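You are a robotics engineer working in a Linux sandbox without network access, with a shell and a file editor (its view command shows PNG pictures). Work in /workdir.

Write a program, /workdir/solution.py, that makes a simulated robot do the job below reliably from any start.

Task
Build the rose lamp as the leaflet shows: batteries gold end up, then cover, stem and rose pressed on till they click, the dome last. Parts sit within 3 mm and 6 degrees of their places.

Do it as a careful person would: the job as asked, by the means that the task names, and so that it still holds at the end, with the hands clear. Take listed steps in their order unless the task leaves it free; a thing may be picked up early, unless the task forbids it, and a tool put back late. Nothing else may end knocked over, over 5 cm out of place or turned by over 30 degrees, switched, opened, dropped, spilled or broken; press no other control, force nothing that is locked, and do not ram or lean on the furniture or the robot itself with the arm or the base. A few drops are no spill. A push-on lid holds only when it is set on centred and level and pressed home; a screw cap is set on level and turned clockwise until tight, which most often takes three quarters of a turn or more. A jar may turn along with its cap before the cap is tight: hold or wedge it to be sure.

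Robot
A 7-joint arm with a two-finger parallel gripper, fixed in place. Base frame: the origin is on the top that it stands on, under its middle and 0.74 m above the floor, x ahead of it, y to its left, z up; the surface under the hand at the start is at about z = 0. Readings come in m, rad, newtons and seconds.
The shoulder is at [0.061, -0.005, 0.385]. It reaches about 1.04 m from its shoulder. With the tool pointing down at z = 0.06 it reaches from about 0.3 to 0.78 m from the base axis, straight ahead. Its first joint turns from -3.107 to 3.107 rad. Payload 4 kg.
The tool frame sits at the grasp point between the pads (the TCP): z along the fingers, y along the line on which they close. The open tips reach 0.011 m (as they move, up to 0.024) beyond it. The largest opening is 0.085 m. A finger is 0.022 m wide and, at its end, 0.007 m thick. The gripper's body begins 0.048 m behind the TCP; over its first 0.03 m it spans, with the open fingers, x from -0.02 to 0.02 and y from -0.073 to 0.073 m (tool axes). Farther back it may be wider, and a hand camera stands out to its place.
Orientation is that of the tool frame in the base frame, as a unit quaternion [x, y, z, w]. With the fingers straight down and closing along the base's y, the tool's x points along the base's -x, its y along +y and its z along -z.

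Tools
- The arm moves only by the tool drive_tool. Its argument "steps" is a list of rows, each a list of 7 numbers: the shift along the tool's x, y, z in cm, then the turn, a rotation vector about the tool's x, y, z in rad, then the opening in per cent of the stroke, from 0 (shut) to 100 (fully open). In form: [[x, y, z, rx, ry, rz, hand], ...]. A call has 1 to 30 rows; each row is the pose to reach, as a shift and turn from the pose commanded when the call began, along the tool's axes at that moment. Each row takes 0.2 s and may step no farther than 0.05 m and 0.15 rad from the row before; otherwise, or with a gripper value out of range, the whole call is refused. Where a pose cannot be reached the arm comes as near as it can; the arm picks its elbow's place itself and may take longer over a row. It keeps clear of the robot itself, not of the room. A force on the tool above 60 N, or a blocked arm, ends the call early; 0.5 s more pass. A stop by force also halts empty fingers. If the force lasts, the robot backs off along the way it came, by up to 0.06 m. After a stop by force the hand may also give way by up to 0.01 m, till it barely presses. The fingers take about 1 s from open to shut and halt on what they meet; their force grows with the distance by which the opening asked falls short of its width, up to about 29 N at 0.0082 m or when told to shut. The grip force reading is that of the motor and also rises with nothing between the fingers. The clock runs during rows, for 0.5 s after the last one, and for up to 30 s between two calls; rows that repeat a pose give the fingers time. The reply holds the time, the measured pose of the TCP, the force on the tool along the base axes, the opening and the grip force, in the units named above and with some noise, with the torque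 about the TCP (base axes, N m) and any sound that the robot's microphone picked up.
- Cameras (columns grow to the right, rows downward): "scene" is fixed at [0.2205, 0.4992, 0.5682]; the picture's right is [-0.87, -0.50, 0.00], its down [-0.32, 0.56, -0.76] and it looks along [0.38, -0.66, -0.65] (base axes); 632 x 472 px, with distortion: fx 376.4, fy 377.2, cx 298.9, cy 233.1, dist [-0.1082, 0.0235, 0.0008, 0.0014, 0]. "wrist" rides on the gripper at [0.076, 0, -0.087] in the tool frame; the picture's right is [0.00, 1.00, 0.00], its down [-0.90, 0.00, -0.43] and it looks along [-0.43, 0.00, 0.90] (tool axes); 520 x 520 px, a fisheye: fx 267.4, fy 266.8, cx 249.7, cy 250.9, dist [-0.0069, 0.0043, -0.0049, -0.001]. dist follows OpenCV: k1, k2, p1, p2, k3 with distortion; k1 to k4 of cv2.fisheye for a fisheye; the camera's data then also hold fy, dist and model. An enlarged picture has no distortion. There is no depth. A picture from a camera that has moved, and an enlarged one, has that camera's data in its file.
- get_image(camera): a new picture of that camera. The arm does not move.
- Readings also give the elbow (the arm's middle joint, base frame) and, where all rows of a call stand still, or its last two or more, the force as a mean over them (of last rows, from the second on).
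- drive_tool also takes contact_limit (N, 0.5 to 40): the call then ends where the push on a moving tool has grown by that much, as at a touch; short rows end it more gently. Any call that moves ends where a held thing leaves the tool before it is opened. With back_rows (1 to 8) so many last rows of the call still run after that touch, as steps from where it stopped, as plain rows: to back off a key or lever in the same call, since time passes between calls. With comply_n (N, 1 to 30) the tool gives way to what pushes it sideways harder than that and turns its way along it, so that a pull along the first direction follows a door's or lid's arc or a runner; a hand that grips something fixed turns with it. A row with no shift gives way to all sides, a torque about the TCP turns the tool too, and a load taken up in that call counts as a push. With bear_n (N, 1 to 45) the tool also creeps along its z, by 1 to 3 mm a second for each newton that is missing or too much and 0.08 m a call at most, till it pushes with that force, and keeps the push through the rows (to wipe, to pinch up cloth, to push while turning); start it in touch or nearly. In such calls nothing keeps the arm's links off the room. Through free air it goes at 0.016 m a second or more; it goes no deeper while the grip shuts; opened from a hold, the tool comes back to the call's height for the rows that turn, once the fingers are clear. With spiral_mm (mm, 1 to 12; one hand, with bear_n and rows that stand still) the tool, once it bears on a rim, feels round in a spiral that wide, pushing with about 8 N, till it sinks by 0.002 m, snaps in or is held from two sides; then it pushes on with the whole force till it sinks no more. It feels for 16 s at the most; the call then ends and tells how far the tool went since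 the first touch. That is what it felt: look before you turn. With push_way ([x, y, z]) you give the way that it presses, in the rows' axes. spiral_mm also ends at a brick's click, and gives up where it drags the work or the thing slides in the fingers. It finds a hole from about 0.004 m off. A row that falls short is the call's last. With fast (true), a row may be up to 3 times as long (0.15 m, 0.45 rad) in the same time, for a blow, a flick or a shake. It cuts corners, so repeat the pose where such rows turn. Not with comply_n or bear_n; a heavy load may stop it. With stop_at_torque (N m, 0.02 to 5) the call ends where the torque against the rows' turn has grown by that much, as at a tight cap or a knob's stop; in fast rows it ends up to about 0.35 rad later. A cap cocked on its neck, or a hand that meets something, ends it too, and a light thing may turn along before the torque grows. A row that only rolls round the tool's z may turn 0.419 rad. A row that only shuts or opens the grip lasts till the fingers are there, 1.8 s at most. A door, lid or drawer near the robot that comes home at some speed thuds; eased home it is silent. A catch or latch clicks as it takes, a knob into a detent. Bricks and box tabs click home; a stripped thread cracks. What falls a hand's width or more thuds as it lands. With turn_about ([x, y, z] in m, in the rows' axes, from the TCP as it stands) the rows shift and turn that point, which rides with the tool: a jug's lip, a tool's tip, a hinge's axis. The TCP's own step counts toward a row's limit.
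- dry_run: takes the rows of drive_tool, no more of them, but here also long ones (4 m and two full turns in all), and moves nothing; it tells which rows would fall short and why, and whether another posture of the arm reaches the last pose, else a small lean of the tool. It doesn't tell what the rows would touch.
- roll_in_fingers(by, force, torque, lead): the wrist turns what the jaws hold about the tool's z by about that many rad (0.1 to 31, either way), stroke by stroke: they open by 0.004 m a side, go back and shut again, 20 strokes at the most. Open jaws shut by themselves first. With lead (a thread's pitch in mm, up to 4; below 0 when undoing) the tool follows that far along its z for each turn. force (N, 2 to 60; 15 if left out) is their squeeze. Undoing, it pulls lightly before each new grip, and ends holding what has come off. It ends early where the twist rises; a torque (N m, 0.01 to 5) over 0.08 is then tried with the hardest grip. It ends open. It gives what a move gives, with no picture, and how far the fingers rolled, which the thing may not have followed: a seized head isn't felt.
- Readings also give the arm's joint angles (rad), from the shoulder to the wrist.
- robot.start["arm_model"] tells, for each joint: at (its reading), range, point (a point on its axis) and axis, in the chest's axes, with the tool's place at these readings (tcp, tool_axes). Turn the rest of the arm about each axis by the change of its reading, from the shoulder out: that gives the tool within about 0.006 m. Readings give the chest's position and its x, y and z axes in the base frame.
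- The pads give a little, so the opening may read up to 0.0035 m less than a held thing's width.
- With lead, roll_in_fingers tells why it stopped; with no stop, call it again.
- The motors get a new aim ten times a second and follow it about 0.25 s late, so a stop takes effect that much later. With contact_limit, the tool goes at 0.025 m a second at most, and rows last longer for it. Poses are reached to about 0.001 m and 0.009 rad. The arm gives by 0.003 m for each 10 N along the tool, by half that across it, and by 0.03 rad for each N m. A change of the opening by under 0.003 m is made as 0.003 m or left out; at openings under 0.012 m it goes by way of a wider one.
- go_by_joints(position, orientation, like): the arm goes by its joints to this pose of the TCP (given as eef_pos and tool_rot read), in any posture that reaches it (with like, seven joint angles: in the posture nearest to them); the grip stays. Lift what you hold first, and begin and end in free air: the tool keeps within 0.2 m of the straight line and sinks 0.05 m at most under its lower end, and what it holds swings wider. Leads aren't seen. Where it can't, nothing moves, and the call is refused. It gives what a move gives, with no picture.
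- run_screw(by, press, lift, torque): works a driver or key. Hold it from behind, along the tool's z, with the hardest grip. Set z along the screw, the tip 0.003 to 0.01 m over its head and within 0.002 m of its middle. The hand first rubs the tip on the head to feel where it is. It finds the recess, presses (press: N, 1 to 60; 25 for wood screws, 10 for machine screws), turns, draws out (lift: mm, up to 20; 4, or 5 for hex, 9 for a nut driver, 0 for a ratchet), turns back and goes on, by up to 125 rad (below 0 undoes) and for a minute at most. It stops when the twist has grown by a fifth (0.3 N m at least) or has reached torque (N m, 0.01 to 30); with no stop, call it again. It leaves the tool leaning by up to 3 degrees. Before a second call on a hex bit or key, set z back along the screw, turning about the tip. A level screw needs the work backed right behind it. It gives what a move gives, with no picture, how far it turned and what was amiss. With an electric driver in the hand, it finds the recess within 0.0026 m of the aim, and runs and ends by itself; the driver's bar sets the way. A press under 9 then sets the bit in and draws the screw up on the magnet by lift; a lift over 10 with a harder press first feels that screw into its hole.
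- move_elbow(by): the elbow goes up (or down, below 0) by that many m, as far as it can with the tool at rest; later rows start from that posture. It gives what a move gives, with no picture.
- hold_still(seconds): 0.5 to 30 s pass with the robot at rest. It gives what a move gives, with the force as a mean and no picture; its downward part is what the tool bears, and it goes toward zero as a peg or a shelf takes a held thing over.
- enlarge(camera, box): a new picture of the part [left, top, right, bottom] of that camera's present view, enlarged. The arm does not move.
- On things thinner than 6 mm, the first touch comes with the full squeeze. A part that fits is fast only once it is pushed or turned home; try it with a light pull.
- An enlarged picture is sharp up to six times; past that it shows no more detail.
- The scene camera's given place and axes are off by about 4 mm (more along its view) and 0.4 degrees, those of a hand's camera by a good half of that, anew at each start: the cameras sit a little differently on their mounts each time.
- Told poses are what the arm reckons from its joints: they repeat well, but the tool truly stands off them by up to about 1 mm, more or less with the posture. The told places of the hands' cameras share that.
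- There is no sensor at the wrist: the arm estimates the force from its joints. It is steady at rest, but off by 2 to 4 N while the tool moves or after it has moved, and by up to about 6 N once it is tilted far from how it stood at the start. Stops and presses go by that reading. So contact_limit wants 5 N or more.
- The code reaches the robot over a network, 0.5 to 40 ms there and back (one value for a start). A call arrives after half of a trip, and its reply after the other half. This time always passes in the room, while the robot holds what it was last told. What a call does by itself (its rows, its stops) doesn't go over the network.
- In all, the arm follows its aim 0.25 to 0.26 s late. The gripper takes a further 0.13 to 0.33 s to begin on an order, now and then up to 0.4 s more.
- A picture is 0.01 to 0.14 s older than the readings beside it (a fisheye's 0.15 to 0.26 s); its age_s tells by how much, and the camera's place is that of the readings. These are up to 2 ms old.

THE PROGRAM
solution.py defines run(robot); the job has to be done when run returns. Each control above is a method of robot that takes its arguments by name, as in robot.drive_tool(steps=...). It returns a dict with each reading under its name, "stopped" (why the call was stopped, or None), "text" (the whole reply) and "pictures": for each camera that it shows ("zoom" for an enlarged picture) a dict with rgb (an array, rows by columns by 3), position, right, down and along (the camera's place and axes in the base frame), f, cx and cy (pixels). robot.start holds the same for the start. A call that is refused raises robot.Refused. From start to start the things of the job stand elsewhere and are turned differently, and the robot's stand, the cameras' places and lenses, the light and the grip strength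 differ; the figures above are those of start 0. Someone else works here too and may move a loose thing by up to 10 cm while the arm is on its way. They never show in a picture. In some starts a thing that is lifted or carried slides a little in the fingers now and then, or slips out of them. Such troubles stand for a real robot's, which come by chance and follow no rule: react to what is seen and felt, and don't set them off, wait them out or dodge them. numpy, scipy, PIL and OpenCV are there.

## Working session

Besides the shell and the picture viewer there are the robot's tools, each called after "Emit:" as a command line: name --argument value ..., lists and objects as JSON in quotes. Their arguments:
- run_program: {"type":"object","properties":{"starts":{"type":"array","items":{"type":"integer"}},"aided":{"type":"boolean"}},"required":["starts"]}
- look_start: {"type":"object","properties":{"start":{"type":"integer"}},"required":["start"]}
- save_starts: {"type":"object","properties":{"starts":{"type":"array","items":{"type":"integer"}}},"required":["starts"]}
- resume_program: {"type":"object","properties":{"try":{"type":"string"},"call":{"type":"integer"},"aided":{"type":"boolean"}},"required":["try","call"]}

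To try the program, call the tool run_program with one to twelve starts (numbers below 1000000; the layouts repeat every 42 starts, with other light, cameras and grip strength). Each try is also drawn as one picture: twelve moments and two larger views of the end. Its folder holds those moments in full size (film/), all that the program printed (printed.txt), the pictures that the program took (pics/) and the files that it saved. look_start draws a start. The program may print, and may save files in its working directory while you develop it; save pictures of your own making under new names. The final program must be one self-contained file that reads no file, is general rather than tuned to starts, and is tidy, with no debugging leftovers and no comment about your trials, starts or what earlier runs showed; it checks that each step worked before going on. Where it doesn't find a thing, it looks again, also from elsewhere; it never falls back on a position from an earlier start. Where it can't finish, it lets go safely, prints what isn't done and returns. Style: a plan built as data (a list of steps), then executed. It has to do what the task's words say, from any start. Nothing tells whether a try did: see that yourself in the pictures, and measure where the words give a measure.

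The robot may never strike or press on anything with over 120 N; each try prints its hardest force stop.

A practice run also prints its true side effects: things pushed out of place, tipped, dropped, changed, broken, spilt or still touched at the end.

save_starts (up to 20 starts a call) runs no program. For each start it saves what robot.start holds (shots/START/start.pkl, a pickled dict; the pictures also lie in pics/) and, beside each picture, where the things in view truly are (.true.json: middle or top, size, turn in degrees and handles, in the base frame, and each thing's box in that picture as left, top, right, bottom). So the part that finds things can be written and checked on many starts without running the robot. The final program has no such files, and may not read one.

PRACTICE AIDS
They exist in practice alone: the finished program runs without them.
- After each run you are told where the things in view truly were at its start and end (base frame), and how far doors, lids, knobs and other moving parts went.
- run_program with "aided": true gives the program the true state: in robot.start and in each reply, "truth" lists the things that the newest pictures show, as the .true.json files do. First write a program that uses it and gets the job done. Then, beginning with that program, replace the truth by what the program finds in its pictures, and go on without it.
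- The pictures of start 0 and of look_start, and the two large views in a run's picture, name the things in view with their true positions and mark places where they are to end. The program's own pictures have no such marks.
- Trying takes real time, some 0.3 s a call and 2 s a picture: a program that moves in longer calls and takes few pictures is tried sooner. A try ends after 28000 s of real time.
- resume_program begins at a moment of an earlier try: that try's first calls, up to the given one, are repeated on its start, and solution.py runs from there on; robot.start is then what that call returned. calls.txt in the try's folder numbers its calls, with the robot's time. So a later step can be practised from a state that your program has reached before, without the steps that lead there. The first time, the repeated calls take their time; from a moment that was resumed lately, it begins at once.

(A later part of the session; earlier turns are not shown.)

```bash
cd /workdir && cat src/c_cam.py src/d_shape.py
```

```text
# ---------------------------------------------------------------- pictures

def soft(x, width):
    return np.clip(0.5 + x / (2 * width), 0, 1)


def sample(image, pixels):
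    pixels = pixels.astype(np.float32)
    return cv2.remap(image, pixels[..., 0], pixels[..., 1], cv2.INTER_LINEAR, borderMode=cv2.BORDER_REPLICATE)


def hues(rgb):
    """For each pixel: log(red / green), log(blue / green) and the brightness, 1 for the lit table."""
    rgb = cv2.GaussianBlur(np.asarray(rgb, np.float32), (0, 0), 0.8) + 4
    light = rgb.max(axis=2) / max(np.percentile(rgb[::4, ::4, 0], 90), 130)
    return np.log(rgb[..., 0] / rgb[..., 1]), np.log(rgb[..., 2] / rgb[..., 1]), light


def tint_of(rgb):
    """A camera's colour cast, judged by the wooden table."""
    a, b, light = hues(rgb)
    wood = (a > 0.02) & (a < 0.25) & (a - b > 0.25) & (a - b < 0.55) & (light > 0.7)
    return (np.median(a[wood]) - 0.12, np.median(b[wood]) + 0.25) if wood.sum() > 500 else (0.0, 0.0)


# How much a pixel looks like a colour, from its hues.
COLOURS = {
    "green": lambda a, b, v: soft(np.minimum(-a, 0.02 - b) - 0.07, 0.05) * soft(-a - b - 0.14, 0.06),
    "red": lambda a, b, v: soft(a - 0.75, 0.15) * soft(a - b - 0.6, 0.15) * soft(b + 0.45, 0.15),
    "gold": lambda a, b, v: soft(-b - 0.47, 0.09) * soft(a + 0.03, 0.05) * soft(-b - 1.6 * a, 0.1) * soft(v - 0.3, 0.1),
    "navy": lambda a, b, v: soft(0.43 - v, 0.07) * soft(b + 0.16, 0.06) * soft(0.2 - a, 0.05) * soft(a + 1.5 * b + 0.15, 0.1),
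    "brown": lambda a, b, v: soft(a - 0.24, 0.06) * soft(0.75 - a, 0.1) * soft(b + 0.55, 0.1) * soft(0.85 - v, 0.1),
    "grey": lambda a, b, v: soft(0.13 - np.abs(a), 0.05) * soft(0.17 - np.abs(b), 0.05) * soft(0.7 - v, 0.1),
    "hole": lambda a, b, v: soft(0.24 - v, 0.08),
    "board": lambda a, b, v: soft(b - a - 0.01, 0.025) * soft(0.1 - np.abs(b), 0.03) * soft(v - 0.35, 0.08),
    "paper": lambda a, b, v: soft(b + 0.16, 0.04) * soft(a - b - 0.02, 0.03) * soft(v - 0.55, 0.1),
    "table": lambda a, b, v: soft(a - b - 0.26, 0.04) * soft(b + 0.42, 0.05) * soft(0.24 - a, 0.04) * soft(v - 0.35, 0.1),
}


class View:
    """One picture with its camera. For the wrist camera, mount holds the correction of its told place
    (first three numbers) and axes (last three), and opening tells where the fingers hide things."""

    def __init__(self, data, tint=None, mount=None, opening=None):
        self.rgb = np.asarray(data["rgb"])
        self.tint = tint or tint_of(self.rgb)
        u, _, v = np.linalg.svd(np.column_stack([data["right"], data["down"], data["along"]]))
        self.told = Pose(data["position"], u @ v)
        self.mount = mount
        tool = self.told @ CAMERA.inv()
        self.hand = [] if opening is None else [solid(tool, low, high) for low, high, _ in hand_blocks(opening)]
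        self.f = np.array([data["f"], data.get("fy", data["f"])])
        self.centre = np.array([data["cx"], data["cy"]])
        self.model = data.get("model")
        self.dist = np.array(data["dist"], float) if self.model else None
        self.size = np.array(self.rgb.shape[1::-1])
        self.maps = {}

    @property
    def pose(self):
        return self.told if self.mount is None else self.told @ Pose(self.mount[:3], spin(self.mount[3:]))

    def pixels(self, points, pose=None):
        pose = pose or self.pose
        v = (np.asarray(points, float) - pose.p) @ pose.R
        if self.model == "fisheye":
            r = np.maximum(np.linalg.norm(v[..., :2], axis=-1, keepdims=True), 1e-12)
            t = np.minimum(np.arctan2(r, v[..., 2:]), 1.45)
            xy = v[..., :2] / r * t * (1 + sum(k * t ** (2 * i + 2) for i, k in enumerate(self.dist)))
        else:
            xy = v[..., :2] / np.maximum(v[..., 2:], 1e-4)
            if self.model:
                square = np.minimum(np.sum(xy ** 2, axis=-1, keepdims=True), 3.0)
                xy = xy * (1 + self.dist[0] * square + self.dist[1] * square ** 2)
        return xy * self.f + self.centre

    def rays(self, pixels):
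        xy = (np.asarray(pixels, float) - self.centre) / self.f
        if self.model == "fisheye":
            r = t = np.maximum(np.linalg.norm(xy, axis=-1, keepdims=True), 1e-12)
            for _ in range(5):
                t = r / (1 + sum(k * t ** (2 * i + 2) for i, k in enumerate(self.dist)))
            v = np.concatenate([xy / r * np.sin(t), np.cos(t)], -1)
        else:
            v = unit(np.concatenate([xy, np.ones_like(xy[..., :1])], -1))
        return v @ self.pose.R.T

    def ground(self, pixels, height):
        """Where the rays through these pixels meet a level plane."""
        rays, eye = self.rays(pixels), self.pose.p
        return eye + rays * (height - eye[2]) / np.minimum(rays[..., 2:], -1e-3)

    def shows(self, pixels, margin=0):
        return np.all((pixels >= margin) & (pixels <= self.size - 1 - margin), axis=-1)

    def colour(self, name):
        """How much each pixel looks like a colour, from 0 to 1."""
        if name not in self.maps:
            a, b, light = hues(self.rgb)
            self.maps[name] = COLOURS[name](a - self.tint[0], b - self.tint[1], light).astype(np.float32)
        return self.maps[name]

    def clear(self):
        """The pixels that show the room, not the hand or the rim of the lens."""
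        if "clear" not in self.maps:
            grid = np.stack(np.meshgrid(*[np.arange(1.5, n, 4) for n in self.size]), -1)
            rays, eye = self.rays(grid).reshape(-1, 3), self.told.p
            clear = rays @ self.told.axis > np.cos(rad(58))
            if self.hand:
                clear &= ~Solids(self.hand).hide(eye, eye + rays, 0.002)
            self.maps["clear"] = cv2.resize(clear.reshape(grid.shape[:2]).astype(np.uint8), self.rgb.shape[1::-1]) > 0
        return self.maps["clear"]


class Eye:
    """The wrist camera. Its pictures lag, so the arm rests a moment before each."""

    def __init__(self, arm):
        self.arm = arm
        self.mount = np.zeros(6)
        self.lens = View(arm.robot.start["pictures"]["wrist"])

    def view(self, data):
        return View(data, self.lens.tint, self.mount, self.arm.opening)

    def whole(self):
        self.arm.follow([self.arm.pose])
        return self.view(self.arm.robot.get_image(camera="wrist")["pictures"]["wrist"])

    def zoom(self, point, radius):
        """An enlarged picture of the ball of this radius round a point."""
        self.arm.follow([self.arm.pose])
        camera = self.arm.pose @ CAMERA
        half = np.clip(self.lens.f[0] * radius / np.linalg.norm(point - camera.p), 40, 170)
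        middle = np.clip(self.lens.pixels(point, camera), half, self.lens.size - 1 - half)
        box = [int(round(x)) for x in (*(middle - half), *(middle + half))]
        return self.view(self.arm.robot.enlarge(camera="wrist", box=box)["pictures"]["zoom"])


# ---------------------------------------------------------------- shapes and their outlines

def ring(radius, z, at=(0.0, 0.0)):
    t = np.linspace(0, 2 * np.pi, 48, endpoint=False)
    return np.column_stack([at[0] + radius * np.cos(t), at[1] + radius * np.sin(t), np.full(len(t), z)])


def barrel(colour, *profile):
    """A convex solid of revolution from its (radius, height) corners, in mm."""
    return colour, np.vstack([ring(r, z) for r, z in profile]) / 1000, 0


def disc(colour, radius, z, facing=1, at=(0.0, 0.0)):
    """A round mark that is seen from above (facing 1) or from below (-1), in mm."""
    return colour, ring(radius, z, at) / 1000, facing


def block(colour, low, high, facing=0):
    return colour, np.array(list(product(*zip(low, high)))) / 1000, facing


def sheet(colour, outline):
    """A flat figure in the y-z plane, from one half of its outline, in mm."""
    yz = np.vstack([outline, np.array(outline)[::-1] * [-1, 1]])
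    return colour, np.column_stack([np.zeros(len(yz)), yz]) / 1000, None


class Shape:
    """A thing drawn as coloured patches (colour, points, facing), stacked along its z axis.
    A patch is the hull of its points; one with facing None is a flat polygon."""

    def __init__(self, *patches):
        self.colours = np.array([patch[0] for patch in patches] + [""])
        self.vague = np.array([patch[0] not in COLOURS for patch in patches] + [False])
        self.facing = [patch[2] for patch in patches]
        self.points = np.vstack([patch[1] for patch in patches])
        self.first = np.cumsum([0] + [len(patch[1]) for patch in patches])
        self.height = np.array([patch[1][:, 2].mean() for patch in patches])

    def draw(self, pixels, eye_height, size):
        """From its points' pixels: a picture of patch numbers (-1 outside) and each patch's border."""
        pixels = np.clip(pixels, -3000, 3000)
        labels = np.full(size[::-1], -1, np.int16)
        borders = []
        for k in np.argsort(-np.abs(self.height - eye_height), kind="stable"):
            if self.facing[k] and self.facing[k] * (eye_height - self.height[k]) <= 0:
                continue
            index = np.arange(self.first[k], self.first[k + 1])
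            if self.facing[k] is not None:
                index = index[cv2.convexHull(pixels[index].astype(np.float32), returnPoints=False)[:, 0]]
            cv2.fillPoly(labels, [np.round(pixels[index] * 16).astype(np.int32)], int(k), shift=4)
            borders.append((k, index))
        return labels, borders

    def stamp(self, view, pose, floor=0.0):
        """The part of a picture round the thing, as slices, and the patch numbers there."""
        points = pose.at(self.points)
        points[:, 2] = np.maximum(points[:, 2], floor)
        pixels, eye = view.pixels(points), view.pose.p
        margin = 2 + 0.005 * view.f[0] / np.linalg.norm(pose.p - eye)
        low = np.clip(pixels.min(axis=0) - margin, 0, view.size - 1).astype(int)
        high = np.clip(pixels.max(axis=0) + margin + 1, low + 1, view.size).astype(int)
        labels, _ = self.draw(pixels - low, (eye - pose.p) @ pose.axis, tuple(high - low))
        return (slice(low[1], high[1]), slice(low[0], high[0])), labels

    def outline(self, view, pose, blockers=(), spacing=5.0):
        """Points on the visible borders between colours: their places on the thing, their outward
        normals in the picture and the colours inside and outside."""
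        pixels, eye = np.clip(view.pixels(pose.at(self.points)), -3000, 3000), view.pose.p
        labels, borders = self.draw(pixels, (eye - pose.p) @ pose.axis, tuple(view.size))
        rank = np.full(len(self.colours), -1)
        rank[[k for k, _ in borders]] = np.arange(len(borders))
        rows = []
        for k, i in borders:
            j = np.roll(i, -1)
            edge = pixels[j] - pixels[i]
            length = np.linalg.norm(edge, axis=1)
            ends = np.cumsum(length)
            marks = np.arange(spacing / 2, ends[-1], spacing)
            side = np.searchsorted(ends, marks)
            rest = ((ends[side] - marks) / length[side])[:, None]
            sense = np.sign(np.sum(pixels[i, 0] * pixels[j, 1] - pixels[j, 0] * pixels[i, 1]))
            rows.append(np.column_stack([self.points[i[side]] * rest + self.points[j[side]] * (1 - rest),
                                         sense * unit(edge[side][:, ::-1] * [1, -1]), np.full(len(side), k)]))
        rows = np.vstack(rows)
        at = view.pixels(pose.at(rows[:, :3]))
        keep = view.shows(at, 6)
        if view.hand or blockers:
            keep &= ~Solids([*view.hand, *blockers]).hide(eye, pose.at(rows[:, :3]))
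        local, normal, patch, at = rows[keep, :3], rows[keep, 3:5], rows[keep, 5].astype(int), at[keep]
        inner, outer = (labels[tuple(np.round(at + s * normal).astype(int).T[::-1])] for s in (-2, 2))
        keep = (inner == patch) & (self.colours[outer] != self.colours[patch]) & (rank[outer] < rank[patch])
        return local[keep], normal[keep], self.colours[patch[keep]], self.colours[outer[keep]]


def find_edges(view, at, normal, inside, outside, reach):
    """Searches along each normal for the border. Gives its offset in pixels and its strength."""
    width = 2 if reach <= 4 else 4
    steps = np.arange(-reach - width - 1, reach + width + 2, dtype=np.float32)
    tangent = normal[:, ::-1] * [1, -1]
    lines = at[:, None] + steps[None, :, None] * normal[:, None]

    def jump(profile):
        total = np.cumsum(profile, axis=1)
        n = len(steps) - 2 * width
        before = total[:, width - 1:width - 1 + n] - total[:, :n] + profile[:, :n]
        return (total[:, 2 * width:] - total[:, width:width + n] - before) / width

    rgb = sum(sample(view.rgb, lines + s * tangent[:, None]).astype(np.float32) for s in (-1.5, 0, 1.5)) / 3
    contrast = np.linalg.norm(jump(rgb), axis=2)
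    fits = np.zeros(lines.shape[:2], np.float32)
    for names, sign in ((inside, -1), (outside, 1)):
        for name in set(names) & set(COLOURS):
            fits[names == name] += sign * sample(view.colour(name), lines[names == name])
    offsets = steps[width:-width]
    score = (np.clip(jump(fits), -0.1, 1) + 0.15) * np.sqrt(contrast) * np.exp(-0.4 * (offsets / (reach + 1)) ** 2)
    rows = np.arange(len(at))
    best = 1 + np.argmax(score[:, 1:-1], axis=1)
    for _ in range(2):
        near = np.clip(best[:, None] + [-1, 0, 1], 1, len(offsets) - 2)
        best = near[rows, np.argmax(contrast[rows[:, None], near], axis=1)]
    left, peak, right = (contrast[rows, best + s] for s in (-1, 0, 1))
    shift = np.clip(0.5 * (left - right) / np.minimum(left - 2 * peak + right, -1e-3), -1, 1)
    strength = soft(peak - 14, 8) * (peak >= np.maximum(left, right)) * soft(score[rows, best] - 1.2, 1.0)
    return offsets[best] + shift, strength


def fit_outline(shape, pose, views, leeway, frame=None, reach=0.006, blockers=(), mount=None):
    """Moves a shape till its outline lies on the edges in the pictures.

    leeway tells how far the given pose may be off: shifts along and turns about the axes of the
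    frame. With mount, the wrist camera's correction is fitted too, in place.
    Gives the pose and the share of the outline that lies on an edge."""
    frame = frame or Pose(pose.p)
    scale = np.array([*leeway, *([0.003] * 3 + [0.005] * 3 if mount is not None else [])], float)
    x = np.zeros(len(scale))
    if mount is not None:
        x[6:] = mount / scale[6:]

    def place(x):
        step = x * scale
        if mount is not None:
            mount[:] = step[6:]
        return frame @ Pose(step[:3], spin(step[3:6])) @ frame.inv() @ pose

    def misses(x):
        now = place(x)
        return np.concatenate([np.sum((view.pixels(now.at(local)) - goal) * normal, axis=1)
                               for view, local, normal, goal in edges])

    for span in [reach / 2 ** k for k in range(6) if reach / 2 ** k > 0.0006] + [0.0005]:
        now, edges, strength, spread = place(x), [], [], []
        for view in views:
            local, normal, inside, outside = shape.outline(view, now, blockers)
            if len(local):
                per_metre = view.f[0] / np.linalg.norm(now.at(local.mean(axis=0)) - view.pose.p)
                pixels = int(np.clip(round(span * per_metre), 3, 60))
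                at = view.pixels(now.at(local))
                offset, found = find_edges(view, at, normal, inside, outside, pixels)
                edges.append((view, local, normal, at + normal * offset[:, None]))
                strength += list(found)
                spread += [max(0.7, pixels / 5)] * len(found)
        if len(strength) < 12:
            return now, 0.0
        strength, spread = np.array(strength), np.array(spread)
        for widen in (3.0, 1.5, 1.0, 1.0):
            miss = misses(x) / spread
            slope = np.column_stack([(misses(x + 1e-3 * e) / spread - miss) / 1e-3 for e in np.eye(len(x))])
            weight = 0.25 * strength / (1 + (miss / widen) ** 2) ** 1.5
            x = x - np.linalg.solve(slope.T @ (slope * weight[:, None]) + np.eye(len(x)), slope.T @ (weight * miss) + x)
    return place(x), float(np.mean((strength > 0.3) & (np.abs(misses(x)) < 1.5)))
```

```bash
cd /workdir && cat src/e_kit.py src/f_find.py
```

```text
# ---------------------------------------------------------------- the kit (shapes in mm, from each part's foot)

FELT, DECK, BOARD_TOP = 0.034, 0.040, 0.018
BOARD = np.array([0.1, 0.145, 0.0])  # half its size
WELLS = [0.0175 * level(rad(t)) for t in (90, 210, 330)]
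SLOTS = [np.array([x, 0.0, 0.0]) for x in (-0.038, 0.038)]

# colours: those that it is found by; the first of them lies round the height `middle`
# bulk:    blocks (half x, half y, from z, to z) and cylinders (radius, from z, to z) that enclose it
# rests:   each way that it can rest, as the tilt in degrees and the height of its foot
# socket:  the depth of its hole in the parts board
Kind = namedtuple("Kind", "count shape colours middle bulk rests socket grips")

# The pads close on a `width` and should touch between the heights `span`. Their tips stay within the
# heights `window` and, coming from the side, pass the axis by `depth` at most. `turn` (degrees about
# the axis) is the closing line's; None closes on the two ends.
Grip = namedtuple("Grip", "width span window depth turn", defaults=[0])

KIT = {
    "base": Kind(
        1, Shape(barrel("brown", (62, 0), (63, 3), (63, 10), (58, 25.5)), barrel("brown", (47.5, 25.5), (47.5, 34)),
                 disc("green", 47.5, 34), barrel("hole", (26.2, 34), (26.2, 40)), disc("grey", 26.2, 40),
                 *[disc("hole", 7.4, 40.01, 1, 1000 * well[:2]) for well in WELLS],
                 *[block("hole", (1000 * x - 1.6, -5, 34.01), (1000 * x + 1.6, 5, 34.01), 1) for x, _, _ in SLOTS]),
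        ("green",), 34, [(63, 0, 27), (47.5, 27, 34), (26.2, 34, 40)], [(0, 0)], None, []),
    "dome": Kind(
        1, Shape(barrel("brass", (52, 0), (52, 4)), disc("glass", 49.5, 4), barrel("gold", (5.9, 121), (4.5, 130)),
                 barrel("gold", (8, 130), (10, 132), (10, 141), (8, 143))),
        ("gold",), 134, [(52, 0, 100), (42, 100, 115), (25, 115, 121), (10, 121, 143)], [(0, 0)], None,
        [Grip(20, (131, 142), (125, 200), 20)]),
    "cover": Kind(
        1, Shape(barrel("green", (30, 0), (30, 28), (24, 34.5), (5.5, 37)), disc("gold", 5.5, 37.1)),
        ("green", "gold"), 18, [(30, 0, 37)], [(0, 0), (90, 30), (180, 37)], None,
        [Grip(60, (8, 28), (10, 30), 20)]),
    "rose": Kind(
        1, Shape(barrel("green", (9, 0), (9, 11)), disc("hole", 2.7, -0.01, -1),
                 barrel("red", (9, 11), (14, 13), (20, 21), (21.3, 30), (15, 38), (8, 40))),
        ("red", "green"), 26, [(9, 0, 11), (21.5, 11, 40)], [(0, 0), (90, 21), (180, 40)], None,
        [Grip(43, (22, 34), (17, 38), 18)]),
    "leaf": Kind(
        2, Shape(sheet("green", [(7.2, 22.8), (10.3, 26.6), (14.2, 31.8), (17.3, 37.8), (19.4, 44.3), (20.1, 50.8),
                                 (19.5, 57.8), (17.7, 64.6), (13.6, 72), (6.8, 67.1), (2.4, 61.3), (0, 57.1)]),
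                 block("green", (-2, -7, 12), (2, 7, 26)), block("green", (-1.3, -4.6, 0), (1.3, 4.6, 12))),
        ("green",), 43, [(2, 7, 0, 26), (2, 20, 26, 72)], [(90, 2)], 12, [Grip(2, (52, 62), (52, 200), 20, 90)]),
    "battery": Kind(
        3, Shape(barrel("navy", (6.5, 0), (7, 0.6), (7, 33)), barrel("gold", (7, 33), (7, 48.6)),
                 disc("shine", 6.95, 48.6), barrel("steel", (2.6, 49), (2.6, 50.4))),
        ("gold", "navy"), 41, [(7, 0, 50.5)], [(0, 0), (90, 7), (180, 50.5)], 14,
        [Grip(14, (37, 49), (37, 200), 5.5), Grip(14, (12, 44), (12, 48), 5.5), Grip(50.5, None, None, 5.5, None)]),
    "stem": Kind(
        1, Shape(barrel("steel", (2.3, 0), (2.9, 0.8), (2.9, 11)), barrel("green", (6, 11), (6, 31), (5.5, 33)),
                 barrel("white", (2.5, 33), (2.5, 42.6), (1.5, 43.8))),
        ("green",), 22, [(3, 0, 11), (6, 11, 33), (2.5, 33, 44)], [(90, 6)], 11,
        [Grip(12, (16, 32), (17, 200), 4.5), Grip(12, (14, 32), (13.5, 200), 4.5), Grip(44, None, None, 4.5, None)]),
}


class Thing:
    """A part of the kit, its pose and the height of what it rests on."""

    def __init__(self, name, pose, floor=0.0):
        self.name, self.kind, self.pose, self.floor = name, KIT[name], pose, floor
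        self.seat = None  # its pose on the base, once it is fitted

    @property
    def middle(self):
        return self.pose.at([0, 0, self.kind.middle / 1000])

    @property
    def length(self):
        return self.kind.bulk[-1][-1] / 1000

    @property
    def centre(self):
        return self.pose.at([0, 0, self.length / 2])

    @property
    def radius(self):
        """That of a ball round its centre that holds it."""
        return np.hypot(self.length / 2, max(max(block[:-2]) for block in self.kind.bulk) / 1000)

    def blocks(self):
        for *half, low, high in self.kind.bulk:
            yield (np.array([-half[0], -half[-1], low]) / 1000, np.array([half[0], half[-1], high]) / 1000,
                   len(half) == 1)

    def solids(self):
        return [solid(self.pose, *block) for block in self.blocks()]

    def points(self):
        """Points on its bulk, in its own axes."""
        return np.vstack([np.vstack([ring(high[0], z)[::3] for z in np.linspace(low[2], high[2], 4)]) if rounded
                          else skin(low, high, 0.01) for low, high, rounded in self.blocks()])


# ---------------------------------------------------------------- finding things

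CELL = 0.005
GRID = np.stack(np.meshgrid(np.arange(-0.2, 1.15, CELL), np.arange(-1.0, 1.0, CELL), [0.0]), -1)[:, :, 0]


def map_of(views, colour, height=0.0):
    """A colour as seen from straight above, for what lies at this height."""
    total, count = np.zeros((2, *GRID.shape[:2]), np.float32)
    for view in views:
        pixels = view.pixels(GRID + height * UP)
        seen = view.shows(pixels) * sample(view.clear().astype(np.float32), pixels)
        total += seen * sample(view.colour(colour), pixels)
        count += seen
    return total / np.maximum(count, 1)


def match_plate(image, fields, turn):
    """Where a pattern of rectangles (weight, x from, x to, y from, y to) fits a map best, and how well."""
    reach = int(np.hypot(*np.abs(np.array(fields)[:, 1:].reshape(-1, 2, 2)).max(axis=(0, 2))) / CELL) + 1
    offsets = CELL * np.stack(np.meshgrid(*[np.arange(-reach, reach + 1)] * 2, [0]), -1)[:, :, 0]

    def best_at(yaw):
        x, y, _ = np.moveaxis(offsets @ rot_z(yaw), -1, 0)
        pattern = sum(w * soft(np.minimum(x - x0, x1 - x), CELL / 2) * soft(np.minimum(y - y0, y1 - y), CELL / 2)
                      for w, x0, x1, y0, y1 in fields)
        score = cv2.filter2D(image, -1, pattern / pattern.clip(0).sum(), borderType=cv2.BORDER_CONSTANT)
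        cell = np.unravel_index(score.argmax(), score.shape)
        return score[cell], yaw, cell

    _, yaw, _ = max(map(best_at, np.arange(0, turn, rad(6))))
    score, yaw, cell = max(map(best_at, yaw + rad(np.arange(-4, 5))))
    return Pose(GRID[cell], rot_z(yaw)), score


def find_board(views):
    x, y, _ = BOARD
    fields = [(2, -x, x, -y, y), (-1, -x - 0.03, x + 0.03, -y - 0.03, y + 0.03)]
    return match_plate(map_of(views, "board", BOARD_TOP), fields, np.pi)


def find_table(views):
    """The cells of the grid that show the bare table."""
    _, labels, stats, _ = cv2.connectedComponentsWithStats((map_of(views, "table") > 0.5).astype(np.uint8))
    return (labels == 1 + np.argmax([*stats[1:, cv2.CC_STAT_AREA], 0])).astype(np.uint8)


def find_leaflet(views, table):
    """The middle of the leaflet's lower edge, with y pointing to its back."""
    within = np.zeros_like(table)
    if table.any():
        cv2.fillConvexPoly(within, cv2.convexHull(cv2.findNonZero(table)), 1)
    fields = [(2, -0.21, 0.21, 0, 0.04), (-1, -0.25, 0.25, -0.03, 0.04)]
    return match_plate(cv2.erode(within, np.ones((5, 5))) * map_of(views, "paper"), fields, 2 * np.pi)


class Search:
    """Looks for parts in some pictures, leaving out what the known things account for."""

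    def __init__(self, room, views, known):
        self.room, self.views, self.known = room, views, list(known)
        self.masks = {}

    def free(self, view, colour):
        if (view, colour) not in self.masks:
            taken = np.zeros(view.rgb.shape[:2], np.uint8)
            for thing in self.known:
                if colour in thing.kind.colours and (thing.middle - view.pose.p) @ view.pose.axis > 0.03:
                    window, labels = thing.kind.shape.stamp(view, thing.pose, thing.floor)
                    width = 1 + 2 * int(1 + 0.002 * view.f[0] / np.linalg.norm(thing.middle - view.pose.p))
                    mine = (thing.kind.shape.colours == colour)[labels].astype(np.uint8)
                    taken[window] |= cv2.dilate(mine, np.ones((width, width), np.uint8))
            self.masks[view, colour] = view.clear() & (taken == 0)
        return self.masks[view, colour]

    def agreement(self, thing, view):
        """How well the colours in a picture agree with a thing, from 0 to 1; None where it can't tell."""
        if not view.shows(view.pixels(thing.middle), 8):
            return None
        shape = thing.kind.shape
        window, labels = shape.stamp(view, thing.pose, thing.floor)
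        both = either = shown = drawn = 0
        for colour in thing.kind.colours:
            mine = (shape.colours == colour)[labels]
            free = self.free(view, colour)[window] & ~shape.vague[labels]
            seen = view.colour(colour)[window] * free
            area, overlap = np.count_nonzero(mine & free), seen[mine].sum()
            both, either = both + overlap, either + area + seen.sum() - overlap
            shown, drawn = shown + area, drawn + np.count_nonzero(mine)
        return both / either if shown > max(10, 0.4 * drawn) else None

    def likeness(self, thing):
        """The agreement over all pictures, leaving out the worst few: there it may be hidden."""
        scores = sorted(s for s in (self.agreement(thing, view) for view in self.views) if s is not None)
        scores = scores[len(scores) // 3:]
        return sum(scores) / max(len(scores), min(2, len(self.views)))

    def blobs(self, view, kind):
        """The middles of the patches in a picture that have the colour and about the size of a kind."""
        colour = kind.colours[0]
        mask = ((view.colour(colour) > 0.4) & self.free(view, colour)).astype(np.uint8)
        _, _, stats, centres = cv2.connectedComponentsWithStats(mask)
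        spots = view.ground(centres[1:], kind.middle / 1000)
        size = np.sqrt(stats[1:, cv2.CC_STAT_AREA]) * np.linalg.norm(spots - view.pose.p, axis=1) / view.f[0]
        return centres[1:][(size > max(0.005, 0.6e-3 * kind.bulk[-1][0])) & (size < 0.11) & (stats[1:, -1] > 12)]

    def guesses(self, name, view, pixel):
        """For each way that a part may rest under a pixel: the part, turned in the ways that differ."""
        kind = KIT[name]
        for floor in (0.0, BOARD_TOP, FELT, DECK):
            rests = list(kind.rests)
            if floor == BOARD_TOP and kind.socket:
                rests.append((0, -kind.socket))
            for tilt, foot in rests:
                R = rot_y(rad(tilt))
                spot = view.ground(pixel, floor + (foot + kind.middle * R[2, 2]) / 1000)
                if self.room.may_rest(spot, floor):
                    yaws = np.arange(12) * np.pi / 6 if tilt % 180 else [0] if name != "leaf" else np.arange(8) * np.pi / 8
                    turned = [rot_z(yaw) @ R for yaw in yaws]
                    yield [Thing(name, Pose(spot - R[:, 2] * kind.middle / 1000, R), floor) for R in turned]

    def polish(self, thing):
        """Shifts and turns a guess for as long as it gets more likely."""
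        best = self.likeness(thing)
        turns = thing.name == "leaf" or abs(thing.pose.axis[2]) < 0.95
        moves = [(0.002, 0, 0), (0, 0.002, 0), (0, 0, 0.16)][:3 if turns else 2]
        for scale, move, sign in product((1, 1, 0.5), moves, (1, -1)):
            x, y, yaw = scale * sign * np.array(move)
            for _ in range(4):
                about = Pose(thing.middle)
                other = Thing(thing.name, about @ Pose([x, y, 0], rot_z(yaw)) @ about.inv() @ thing.pose, thing.floor)
                score = self.likeness(other)
                if score <= best:
                    break
                best, thing = score, other
        return best, thing

    def candidates(self, name, near=None, radius=0.03):
        """The likely places of a kind, best first, each with its likeness."""
        found, tried = [], set()
        for view in self.views:
            for pixel in self.blobs(view, KIT[name]):
                for turned in self.guesses(name, view, pixel):
                    spot = turned[0].middle
                    cell = (*np.round(spot / [0.004, 0.004, 0.001]), len(turned))
                    if cell in tried or (near is not None and np.linalg.norm((spot - near)[:2]) > radius):
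                        continue
                    score, k = max((self.agreement(thing, view) or 0, k) for k, thing in enumerate(turned))
                    if score > 0.15:
                        tried.add(cell)
                        found.append((self.likeness(turned[k]), turned[k]))
        chosen = []
        for score, thing in sorted(found, key=lambda pair: -pair[0]):
            if score > 0.12 and len(chosen) < 4 + 2 * KIT[name].count and not any(
                    np.all(np.abs(thing.middle - other.middle) < [0.01, 0.01, 0.001]) for other in chosen):
                chosen.append(thing)
        return sorted(map(self.polish, chosen), key=lambda pair: -pair[0])

    def accept(self, thing):
        self.known.append(thing)
        self.masks = {key: mask for key, mask in self.masks.items() if key[1] not in thing.kind.colours}
```

```bash
cd /workdir && cat src/g_room.py src/h_plan.py
```

```text
# ---------------------------------------------------------------- the room and the ways through it

class Room:
    """What is known to stand where."""

    def __init__(self, chain):
        self.chain = chain
        self.board = self.leaflet = self.table = None
        self.things = []

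    @property
    def base(self):
        return next((thing for thing in self.things if thing.name == "base"), None)

    def loose(self, name):
        return [thing for thing in self.things if thing.name == name and thing.seat is None]

    def fitted(self):
        return [thing for thing in self.things if thing.seat is not None]

    def set_base(self, pose):
        self.base.pose = pose
        for thing in self.fitted():
            thing.pose = pose @ thing.seat

    def fixtures(self):
        """The table, the robot's stand, the board, and the leaflet with the wall and the shelf behind it."""
        stand = Pose(self.chain.shoulder * [1, 1, 0])
        solids = [solid(ORIGIN, (-3, -3, -1), (3, 3, 0)), solid(stand, (-0.14, -0.14, 0), (0.14, 0.14, 0.05), True),
                  solid(stand, (-0.07, -0.07, 0), (0.07, 0.07, 0.45), True),
                  solid(self.board, -BOARD, BOARD + BOARD_TOP * UP)]
        if self.leaflet:
            slope = self.leaflet @ Pose([0, 0, 0], spin([rad(55), 0, 0]))
            solids += [solid(slope, (-0.235, -0.01, -0.3), (0.235, 0.335, 0.004)),
                       solid(self.leaflet, (-3, 0.18, -1), (3, 2, 2)), solid(self.leaflet, (-3, -0.02, 0.7), (3, 2, 2))]
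        return solids

    def solids(self, *without):
        return self.fixtures() + [s for thing in self.things if thing not in without for s in thing.solids()]

    def may_rest(self, spot, floor):
        """Whether there is something of this height under a spot."""
        if np.hypot(spot[0], spot[1]) > 1.05:
            return False
        if self.leaflet:
            x, y, _ = self.leaflet.inv().at(spot)
            if y > (0.002 if abs(x) < 0.23 else 0.19):
                return False
        if floor in (FELT, DECK):
            away = np.linalg.norm((spot - self.base.pose.p)[:2]) if self.base else 1.0
            return away < 0.028 if floor == DECK else 0.024 < away < 0.055
        beyond = np.max(np.abs(self.board.inv().at(spot)[:2]) - BOARD[:2])
        return beyond < 0.006 if floor == BOARD_TOP else beyond > -0.006

    def clearance(self, obstacles, tool, opening, load=None):
        """The room to spare round the hand and the forearm, and round a load given as points in the tool's axes."""
        if self.chain.joints(tool) is None:
            return -1.0
        points, needs = hand_points(round(opening, 3))
        gaps = [obstacles.gap(tool.at(points)) - needs, obstacles.gap(self.chain.forearm(tool)) - 0.06]
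        return float(np.concatenate(gaps + ([] if load is None else [obstacles.gap(tool.at(load))])).min())

    def route(self, start, end, opening, obstacles, load=None, lowest=0.0):
        """Poses that lead straight up, across at the lowest height that is clear, and straight down."""
        for height in np.arange(max(lowest, min(start.p[2], end.p[2])), 0.4, 0.015):
            a, b = (pose.raised(max(0.0, height - pose.p[2])) for pose in (start, end))
            across = self.chain.arc(a, b)
            if across and all(self.clearance(obstacles, pose, opening, load) > 0.012 for pose in [a] + across[::-1]):
                rise = line(start, a, 0.02) + [a] if a.p[2] > start.p[2] else []
                return rise + across + ([b] + line(b, end, 0.02) if b.p[2] > end.p[2] else []) + [end]
        return None

    def viewpoints(self, point, distances, here, opening, sights=(), thing=None, load=None):
        """Tool poses from which the camera sees a point, the best first: near, and aslant, and from
        another side than the earlier sights."""
        inward, now = self.chain.inward(point), self.chain.joints(here)
        obstacles, screens = Solids(self.solids()), Solids(self.solids(thing))
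        options = []
        for distance, lean, turn in product(distances, (0, 0.35, 0.7, -0.35), np.arange(-2.4, 2.5, 0.4)):
            R = rot_z(inward) @ rot_y(lean) @ aim(turn)
            tool = Pose(point - distance * R[:, 2], R)
            ease = self.chain.ease(tool)
            if ease > 0.25:
                eye = tool.at(CAMERA.p)
                sight = unit(point - eye)
                cost = (8 * distance + 0.5 * abs(lean) + max(0, 0.5 - ease) + 2 * max(0, 0.4 - angle_between(sight, -UP))
                        + 3 * sum(max(0, 0.75 - angle_between(sight, other)) for other in sights)
                        + (0 if now is None else 0.1 * np.abs(self.chain.joints(tool) - now).sum())
                        + 2 * screens.hide(eye, point[None] + 0.004 * UP)[0])
                options.append((cost, len(options), tool))
        return (tool for _, _, tool in sorted(options) if self.clearance(obstacles, tool, opening, load) > 0.015)

    def free_spots(self, thing):
        """Places on the bare table, easy to reach and with room round them, the handiest first."""
        inside = cv2.distanceTransform(self.table, cv2.DIST_L2, 3) * CELL
        spots, inside = GRID[::6, ::6].reshape(-1, 3), inside[::6, ::6].ravel()
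        room = np.minimum(Solids(self.solids(thing)[1:]).gap(spots + 0.01 * UP), inside)
        cost = (4 * np.abs(np.linalg.norm((spots - self.chain.shoulder)[:, :2], axis=1) - 0.52)
                + np.linalg.norm(spots - thing.centre, axis=1) + 12 * np.maximum(0, 0.09 - room))
        chosen = []
        for k in np.argsort(cost):
            if room[k] > thing.radius + 0.015 and all(np.linalg.norm(spots[k] - other) > 0.08 for other in chosen):
                chosen.append(spots[k])
                if len(chosen) == 4:
                    break
        return chosen


# ---------------------------------------------------------------- choosing grasps

Grasp = namedtuple("Grasp", "tool width cost")  # the tool's pose in the part's axes
Stance = namedtuple("Stance", "cost tool opening")  # the tool's pose in the room, and how far the fingers may open
Move = namedtuple("Move", "cost grasp start end")


@lru_cache(maxsize=None)
def grasps_of(name):
    """All the ways to hold a kind of part."""
    grasps = []
    for grip in KIT[name].grips:
        width, depth = grip.width / 1000, grip.depth / 1000
        if grip.turn is None:
            for share, aside, side in product((1, 0.5), (0, 0.005, -0.005), (1, -1)):
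                R = np.column_stack([[0, side, 0], [0, 0, side], [1, 0, 0]])
                place = [share * depth - tip_reach(width), aside, width / 2]
                grasps.append(Grasp(Pose(place, R), width, 1.8 - 0.4 * share + 20 * abs(aside)))
            continue
        span, window = np.array(grip.span) / 1000, np.array(grip.window) / 1000
        for pitch in rad(np.arange(-170, 181, 10)):
            R = aim(0, pitch)
            tip = span.mean() * UP + 0.009 * R[:, 2]
            rise, side = PAD * abs(np.sin(pitch)), np.sign(pitch)
            tip[2] = np.clip(tip[2], window[0] + rise, max(window[0] + rise, window[1] - rise))
            if abs(np.sin(pitch)) > 0.49:
                tip[0] = side * min(side * tip[0], depth - PAD * abs(np.cos(pitch)))
            x, _, z = ((np.linspace(*span, 40)[:, None] * UP - tip) @ R).T
            touch = np.mean((np.abs(x) < PAD) & (z < 0) & (z > -0.036)) * np.ptp(span)
            if touch > 0.006:
                tool = Pose([0, 0, 0], rot_z(rad(grip.turn))) @ Pose(tip - tip_reach(width) * R[:, 2], R)
                grasps.append(Grasp(tool, width, 0.002 / min(touch, 0.012)))
    return grasps


class Planner:
    """Finds the grasp and the arm's stances to move one part from a pose to another."""

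    def __init__(self, room, thing):
        self.room, self.thing = room, thing
        self.obstacles = Solids(room.solids(thing))
        self.reachable, self.best = {}, {}

    def options(self, grasp, pose):
        """The tool poses within reach that have this grasp on the part, each with a cost, cheapest first."""
        if (grasp, pose) not in self.reachable:
            if self.thing.name == "leaf":
                turns = [0, np.pi]
            else:
                turns = np.arctan2(pose.R[2, 1], pose.R[2, 0]) + np.arange(24) * np.pi / 12
            options = []
            for turn in turns:
                R = pose.R @ rot_z(turn)
                _, roll, down = R[2] @ grasp.tool.R
                if abs(roll) < 0.2 and down < 0.02:
                    tool = Pose(pose.p, R) @ grasp.tool
                    ease = self.room.chain.ease(tool)
                    if ease > 0.12:
                        options.append((np.arccos(-np.clip(down, -1, 1)) ** 2 + 1.5 * max(0, 0.6 - ease)
                                        + 0.02 * abs(self.room.chain.joints(tool)[6]), tool))
            self.reachable[grasp, pose] = sorted(options, key=lambda option: option[0])
        return self.reachable[grasp, pose]

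    def stance(self, grasp, pose):
        """The best of the options that keeps clear of all else, or None."""
        if (grasp, pose) not in self.best:
            best = None
            for cost, tool in self.options(grasp, pose):
                if best and cost >= best.cost:
                    break
                if self.room.clearance(self.obstacles, tool, grasp.width) < 0.0004:
                    continue
                for spare, worry in ((0.016, 0.0), (0.007, 0.3)):
                    gap = min(self.room.clearance(self.obstacles, tool.raised(height), grasp.width + spare)
                              for height in (0.003, 0.02, 0.045))
                    total = cost + worry + 1.5 * max(0, 1 - gap / 0.0045)
                    if gap > 0.001 and (best is None or total < best.cost):
                        best = Stance(total, tool, grasp.width + spare)
                    if gap > 0.004:
                        break
            self.best[grasp, pose] = best
        return self.best[grasp, pose]

    def move(self, start, end, limit=np.inf):
        """The cheapest move between two poses of the part, if one costs less than the limit."""
        bounds = [(grasp.cost + self.options(grasp, start)[0][0] + self.options(grasp, end)[0][0], grasp)
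                  for grasp in grasps_of(self.thing.name) if self.options(grasp, start) and self.options(grasp, end)]
        best = None
        for bound, grasp in sorted(bounds, key=lambda pair: pair[0]):
            if bound >= limit:
                break
            first = self.stance(grasp, start)
            second = first and self.stance(grasp, end)
            if second and grasp.cost + first.cost + second.cost < limit:
                limit = grasp.cost + first.cost + second.cost
                best = Move(limit, grasp, start, end)
        return best

    def resting_poses(self):
        """Poses in which the part may be put down on the free table."""
        poses = []
        for spot, (tilt, foot) in product(self.room.free_spots(self.thing), self.thing.kind.rests):
            for yaw in np.arange(12) * np.pi / 6 if tilt % 180 else [0]:
                R = rot_z(yaw) @ rot_y(rad(tilt))
                poses.append(Pose(spot + foot / 1000 * UP - R[:, 2] * [1, 1, 0] * self.thing.length / 2, R))
        return poses

    def next_move(self, seat):
        """Straight to the seat or, where that is too awkward, to a pose on the table from which it is easier."""
        start = self.thing.pose
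        best = self.move(start, seat)
        limit = best.cost - 1.0 if best else np.inf
        if limit < 2.0:
            return best
        for rest in self.resting_poses():
            first = self.move(start, rest, limit)
            if first:
                second = self.move(rest, seat, limit - first.cost)
                total = first.cost + (second.cost if second else 20 + 5 * angle_between(rest.axis, UP))
                if total < limit:
                    best, limit = first, total
        return best
```

```bash
cd /workdir && cat dev/dbg.py dev/load.py dev/e5.py dev/t_plan.py dev/t_find.py dev/mont.py
```

```text
import pickle, time
np.set_printoptions(precision=4,suppress=True,linewidth=170)
def show(arm,tag=''):
    l=arm.now
    print(tag,'t',l['t'],'p',l['eef_pos'],'F',l['contact_force'],'T',l['torque'],'open',l['opening'],'g',l['grip_force'],'stop',l['stopped'],{k:v for k,v in l.items() if k not in('t','eef_pos','contact_force','torque','opening','grip_force','stopped','text','pictures','truth','tool_rot','joint angles','elbow','chest position','chest axes','arm_model') and 'allow' not in k})
def T(reply,name): return [t for t in reply['truth'] if t['name']==name]
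def ts(t): return '%s %s yaw %s tilt %s z %s'%(t['name'],t['centre'],t['yaw'],t['tilt'],t['foot_top_z'])
import json,glob,cv2,numpy as np,pickle,sys,os
def src(*names):
    g={}
    code=''.join(open(f).read() for f in sorted(glob.glob('/workdir/src/*.py')) if not names or os.path.basename(f)[0] in names)
    open('/workdir/tmp/all.py','w').write(code)
    exec(compile(code,'/workdir/tmp/all.py','exec'),g); return g
def data(run,name):
    d=sorted(glob.glob(f'/workdir/runs/{run}*'))[-1]
    f=glob.glob(f'{d}/pics/{name}*.png')[0]
    j=json.load(open(f[:-4]+'.json')); j['rgb']=cv2.imread(f)[:,:,::-1].copy(); return j
def tile(ims,cols,size,out='/workdir/tmp/a.png'):
    r=[]
    for i in ims:
        s=size/max(i.shape[:2]); i=cv2.resize(i,None,fx=s,fy=s,interpolation=cv2.INTER_AREA if s<1 else cv2.INTER_LINEAR)
        o=np.zeros((size,size,3),np.uint8); o[:i.shape[0],:i.shape[1]]=i[:size,:size,::-1]; r.append(o)
    while len(r)%cols: r.append(r[0]*0)
    cv2.imwrite(out,np.vstack([np.hstack(r[i:i+cols]) for i in range(0,len(r),cols)]))
np.set_printoptions(precision=4,suppress=True,linewidth=170)
def overlay(shape,pose,v,blockers=(),col=(0,255,255),im=None):
    im=v.rgb.copy() if im is None else im
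    local,n,i,o=shape.outline(v,pose,[*blockers,*v.blockers])
    for p in v.pixels(pose.at(local)): cv2.circle(im,(int(round(p[0]*16)),int(round(p[1]*16))),14,col,-1,cv2.LINE_AA,4)
    return im
def truth(s):
    out={}
    for f in sorted(glob.glob(f'/workdir/shots/{s}/pics/*.true.json')):
        for t in json.load(open(f))['things']:
            if not any(np.allclose(t['centre'],u['centre']) for u in out.get(t['name'],[])): out.setdefault(t['name'],[]).append(t)
    return out
def start(s): return pickle.load(open(f'/workdir/shots/{s}/start.pkl','rb'))
def run(robot):
    a=Arm(robot); e=Eye(a); ch=a.chain
    tr={}
    for t in robot.start['truth']: tr.setdefault(t['name'],[]).append(t)
    c=np.array(tr['battery cover'][0]['centre']); y=rad(tr['battery cover'][0]['yaw'])
    L=tr['leaf pick'][0]; y=rad(L['yaw'])
    B=Pose([*(c-rot_z(y)@[0.045,0.1,0])[:2],0],rot_z(y))
    mid=B.at([0.06,-0.03,0]); bear=ch.inward(mid)+np.pi
    a.go(a.pose.raised(max(0,0.36-a.pose.p[2])))
    def to(P,h):
        here=a.pose; u=here.raised(max(0,h-here.p[2])); v=P.raised(max(0,h-P.p[2]))
        a.follow(line(here,u)+ch.arc(u,v)+line(v,P))
    for k,(db,dh) in enumerate(((-0.25,1.2),(0,0),(0.25,-1.2))):
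        p=ch.shoulder*[1,1,0]+0.5*level(bear+db)+0.33*UP
        P=Pose(p,aim(ch.inward(p)+dh))
        if k==0: a.unwind(P.raised(0.03)); show(a,'unwound'); print(a.q); a.go(P)
        else: to(P,0)
        e.whole(); print(a.q)
    for x,y in ((-0.1,0.06),(-0.1,-0.18),(0.1,-0.18),(0.1,0.06),(0.3,0.0)):
        p=B.at([x,y,0])
        for lean in (0,0.3,0.6):
            R=aim(ch.inward(p),-lean); P=Pose(p-0.22*R[:,2],R)
            if ch.ease(P)>0.15: break
        to(P.raised(max(0,0.2-P.p[2])),0.2); e.whole(); print(lean,a.q)
    b=np.array(tr['lamp base'][0]['centre'])*[1,1,0]; h=ch.inward(b)
    for dh,z in ((-2.1,0.17),(0,0.17),(2.1,0.17)):
        P=Pose(b+z*UP,aim(h+dh))
        if ch.ease(P)>0: to(P,0.17); e.zoom(b+0.03*UP,0.06)
from t_find import *
def world(s):
    d=start(s); t=truth(s); r=Room(Chain(d))
    c=np.array(t['battery cover'][0]['centre']); y=rad(t['leaf pick'][0]['yaw']); B=Pose([*(c-rot_z(y)@[0.045,0.1,0])[:2],0],rot_z(y))
    r.board=B; r.leaflet=B@Pose([0.1,0.167,0])
    l=B.inv().at(GRID); r.table=((l[...,1]>-0.43)&(l[...,1]<0.16)&(l[...,0]>-0.4)&(l[...,0]<0.45)).astype(np.uint8)
    for n,k in NAMES.items():
        for u in t.get(k,[]):
            th=Thing(n,ORIGIN); tilt=90 if 80<u['tilt']<100 else u['tilt']; R=rot_z(rad(u['yaw']))@rot_y(rad(tilt))
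            th.pose=Pose(np.array(u['centre'])-R[:,2]*th.length/2,R)
            if tilt==0: th.pose.p[2]=u['foot_top_z'][0]
            r.things.append(th)
    return r
def desc(r,pl,m):
    out=''
    for P in (m.start,m.end):
        st=pl.stance(m.grasp,P); T=st.tool
        out+=' [c%.1f pitch %.0f ease %.2f op %.0f]'%(st.cost,-np.degrees(np.arctan2(-T.R[2,0],-T.R[2,2]))*-1,r.chain.ease(T),1000*(st.opening-m.grasp.width))
    return 'w%.0f'%(1000*m.grasp.width)+out
if __name__=='__main__':
  SEATS=[('battery',w+UP*0.006) for w in WELLS]+[('cover',UP*0.034),('stem',UP*0.06)]+[('leaf',x+UP*0.022) for x in SLOTS]+[('rose',UP*0.093),('dome',UP*0.027)]
  for s in eval(sys.argv[1]):
    r=world(s); t0=time.time()
    for n,p in SEATS:
        if not r.loose(n): print(s,'no',n); continue
        seat=r.base.pose@Pose(p)
        th=min(r.loose(n),key=lambda t:getattr(Planner(r,t).move(t.pose,seat),'cost',99))
        for k in range(4):
            pl=Planner(r,th); m=pl.next_move(seat)
            if m is None: print(s,n,'NO MOVE'); break
            if m.cost>float(sys.argv[2]) or m.end is not seat or k: print(s,n,'r %.2f'%np.hypot(*th.pose.p[:2]),'%.2f'%m.cost,'seat' if m.end is seat else 'rest tilt %.0f'%np.degrees(angle_between(m.end.axis,UP)),desc(r,pl,m))
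            th.pose=m.end
            if m.end is seat: break
        th.pose=seat; th.seat=Pose(p)
    if time.time()-t0>15: print(s,'time %.0f'%(time.time()-t0))
from load import *
import time
g=src(); globals().update(g)
NAMES={'base':'lamp base','dome':'lamp dome','cover':'battery cover','rose':'lamp rose','leaf':'leaf pick','battery':'battery','stem':'light stem'}
def views_of(run,pat,mount,opening=0.085):
    out=[]
    for f in sorted(glob.glob(f'/workdir/runs/{run}/pics/{pat}.png')):
        j=json.load(open(f[:-4]+'.json')); j['rgb']=cv2.imread(f)[:,:,::-1].copy(); out.append(View(j,out[0].tint if out else None,mount,opening))
    return out
class R:
    def may_rest(self,spot,floor):
        if np.hypot(*spot[:2])>1.05: return False
        l=self.leaflet.inv().at(spot)
        if abs(l[0])<0.23 and l[1]>0: return False
        e=(np.abs(self.board.inv().at(spot))-BOARD)[:2].max()
        return floor==0 and e>-0.006 or floor==BOARD_TOP and e<0.006
if __name__=='__main__':
  for s in eval(sys.argv[1]):
    t=truth(s); m=np.zeros(6)
    vs=views_of(f'010_start{s}','*wrist',m)[1:]
    t0=time.time(); r=R(); r.board,sb=find_board(vs[:3]); tab=map_of(vs[:3],'table'); r.leaflet,sl=find_leaflet(vs[:3],tab)
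    c=np.array(t['battery cover'][0]['centre']); y=rad(t['leaf pick'][0]['yaw']); B=Pose([*(c-rot_z(y)@[0.045,0.1,0])[:2],0],rot_z(y))
    print('start',s,'board',(B.inv()@r.board).p[:2],round(np.degrees((B.inv()@r.board).yaw)),'%.2f'%sb,'leaflet',(B.inv()@r.leaflet).p[:2],round(np.degrees((B.inv()@r.leaflet).yaw)),'%.2f'%sl,'%.1fs'%(time.time()-t0))
    d=start(s); b0,s0=find_board([View(d['pictures']['scene']),vs[0]]); print('  tint',np.array(vs[0].tint))
    S=Search(r,vs,[])
    for name in KIT:
        t0=time.time(); c=S.candidates(name); line_=''
        acc=[]
        for sc,th in c:
            ce=th.pose.at([0,0,th.length/2]); d=min(np.linalg.norm(ce-u['centre']) for u in t[NAMES[name]])
            ok=len(acc)<KIT[name].count and all(np.linalg.norm((th.middle-o.middle)[:2])>0.013 for o in acc)
            if ok: acc.append(th)
            line_+=' %s%.2f(%.0f)'%('*' if ok else '',sc,d*1000)
        for th in acc: S.accept(th)
        print('   ',name,'%.1fs'%(time.time()-t0),line_)
import cv2,glob,numpy as np,sys
run=sys.argv[1]; pat=sys.argv[2]; cols=int(sys.argv[3]); size=int(sys.argv[4]) if len(sys.argv)>4 else 520
d=sorted(glob.glob(f'/workdir/runs/{run}*'))[-1]
f=sorted(glob.glob(f'{d}/pics/{pat}.png'))
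if len(sys.argv)>5:
    f=eval('f[%s]'%sys.argv[5]) if ':' in sys.argv[5] else [x for x in f if int(x.split('/')[-1].split('_')[0]) in eval('[%s]'%sys.argv[5])]
ims=[]
for x in f:
    i=cv2.imread(x); s=size/max(i.shape[:2]); i=cv2.resize(i,None,fx=s,fy=s,interpolation=cv2.INTER_AREA)
    o=np.zeros((size,size,3),np.uint8); o[:i.shape[0],:i.shape[1]]=i[:size,:size]
    cv2.putText(o,x.split('/')[-1][:-4],(4,16),0,0.5,(0,255,255),1); ims.append(o)
while len(ims)%cols: ims.append(ims[0]*0)
cv2.imwrite('/workdir/tmp/a.png',np.vstack([np.hstack(ims[i:i+cols]) for i in range(0,len(ims),cols)]))
```

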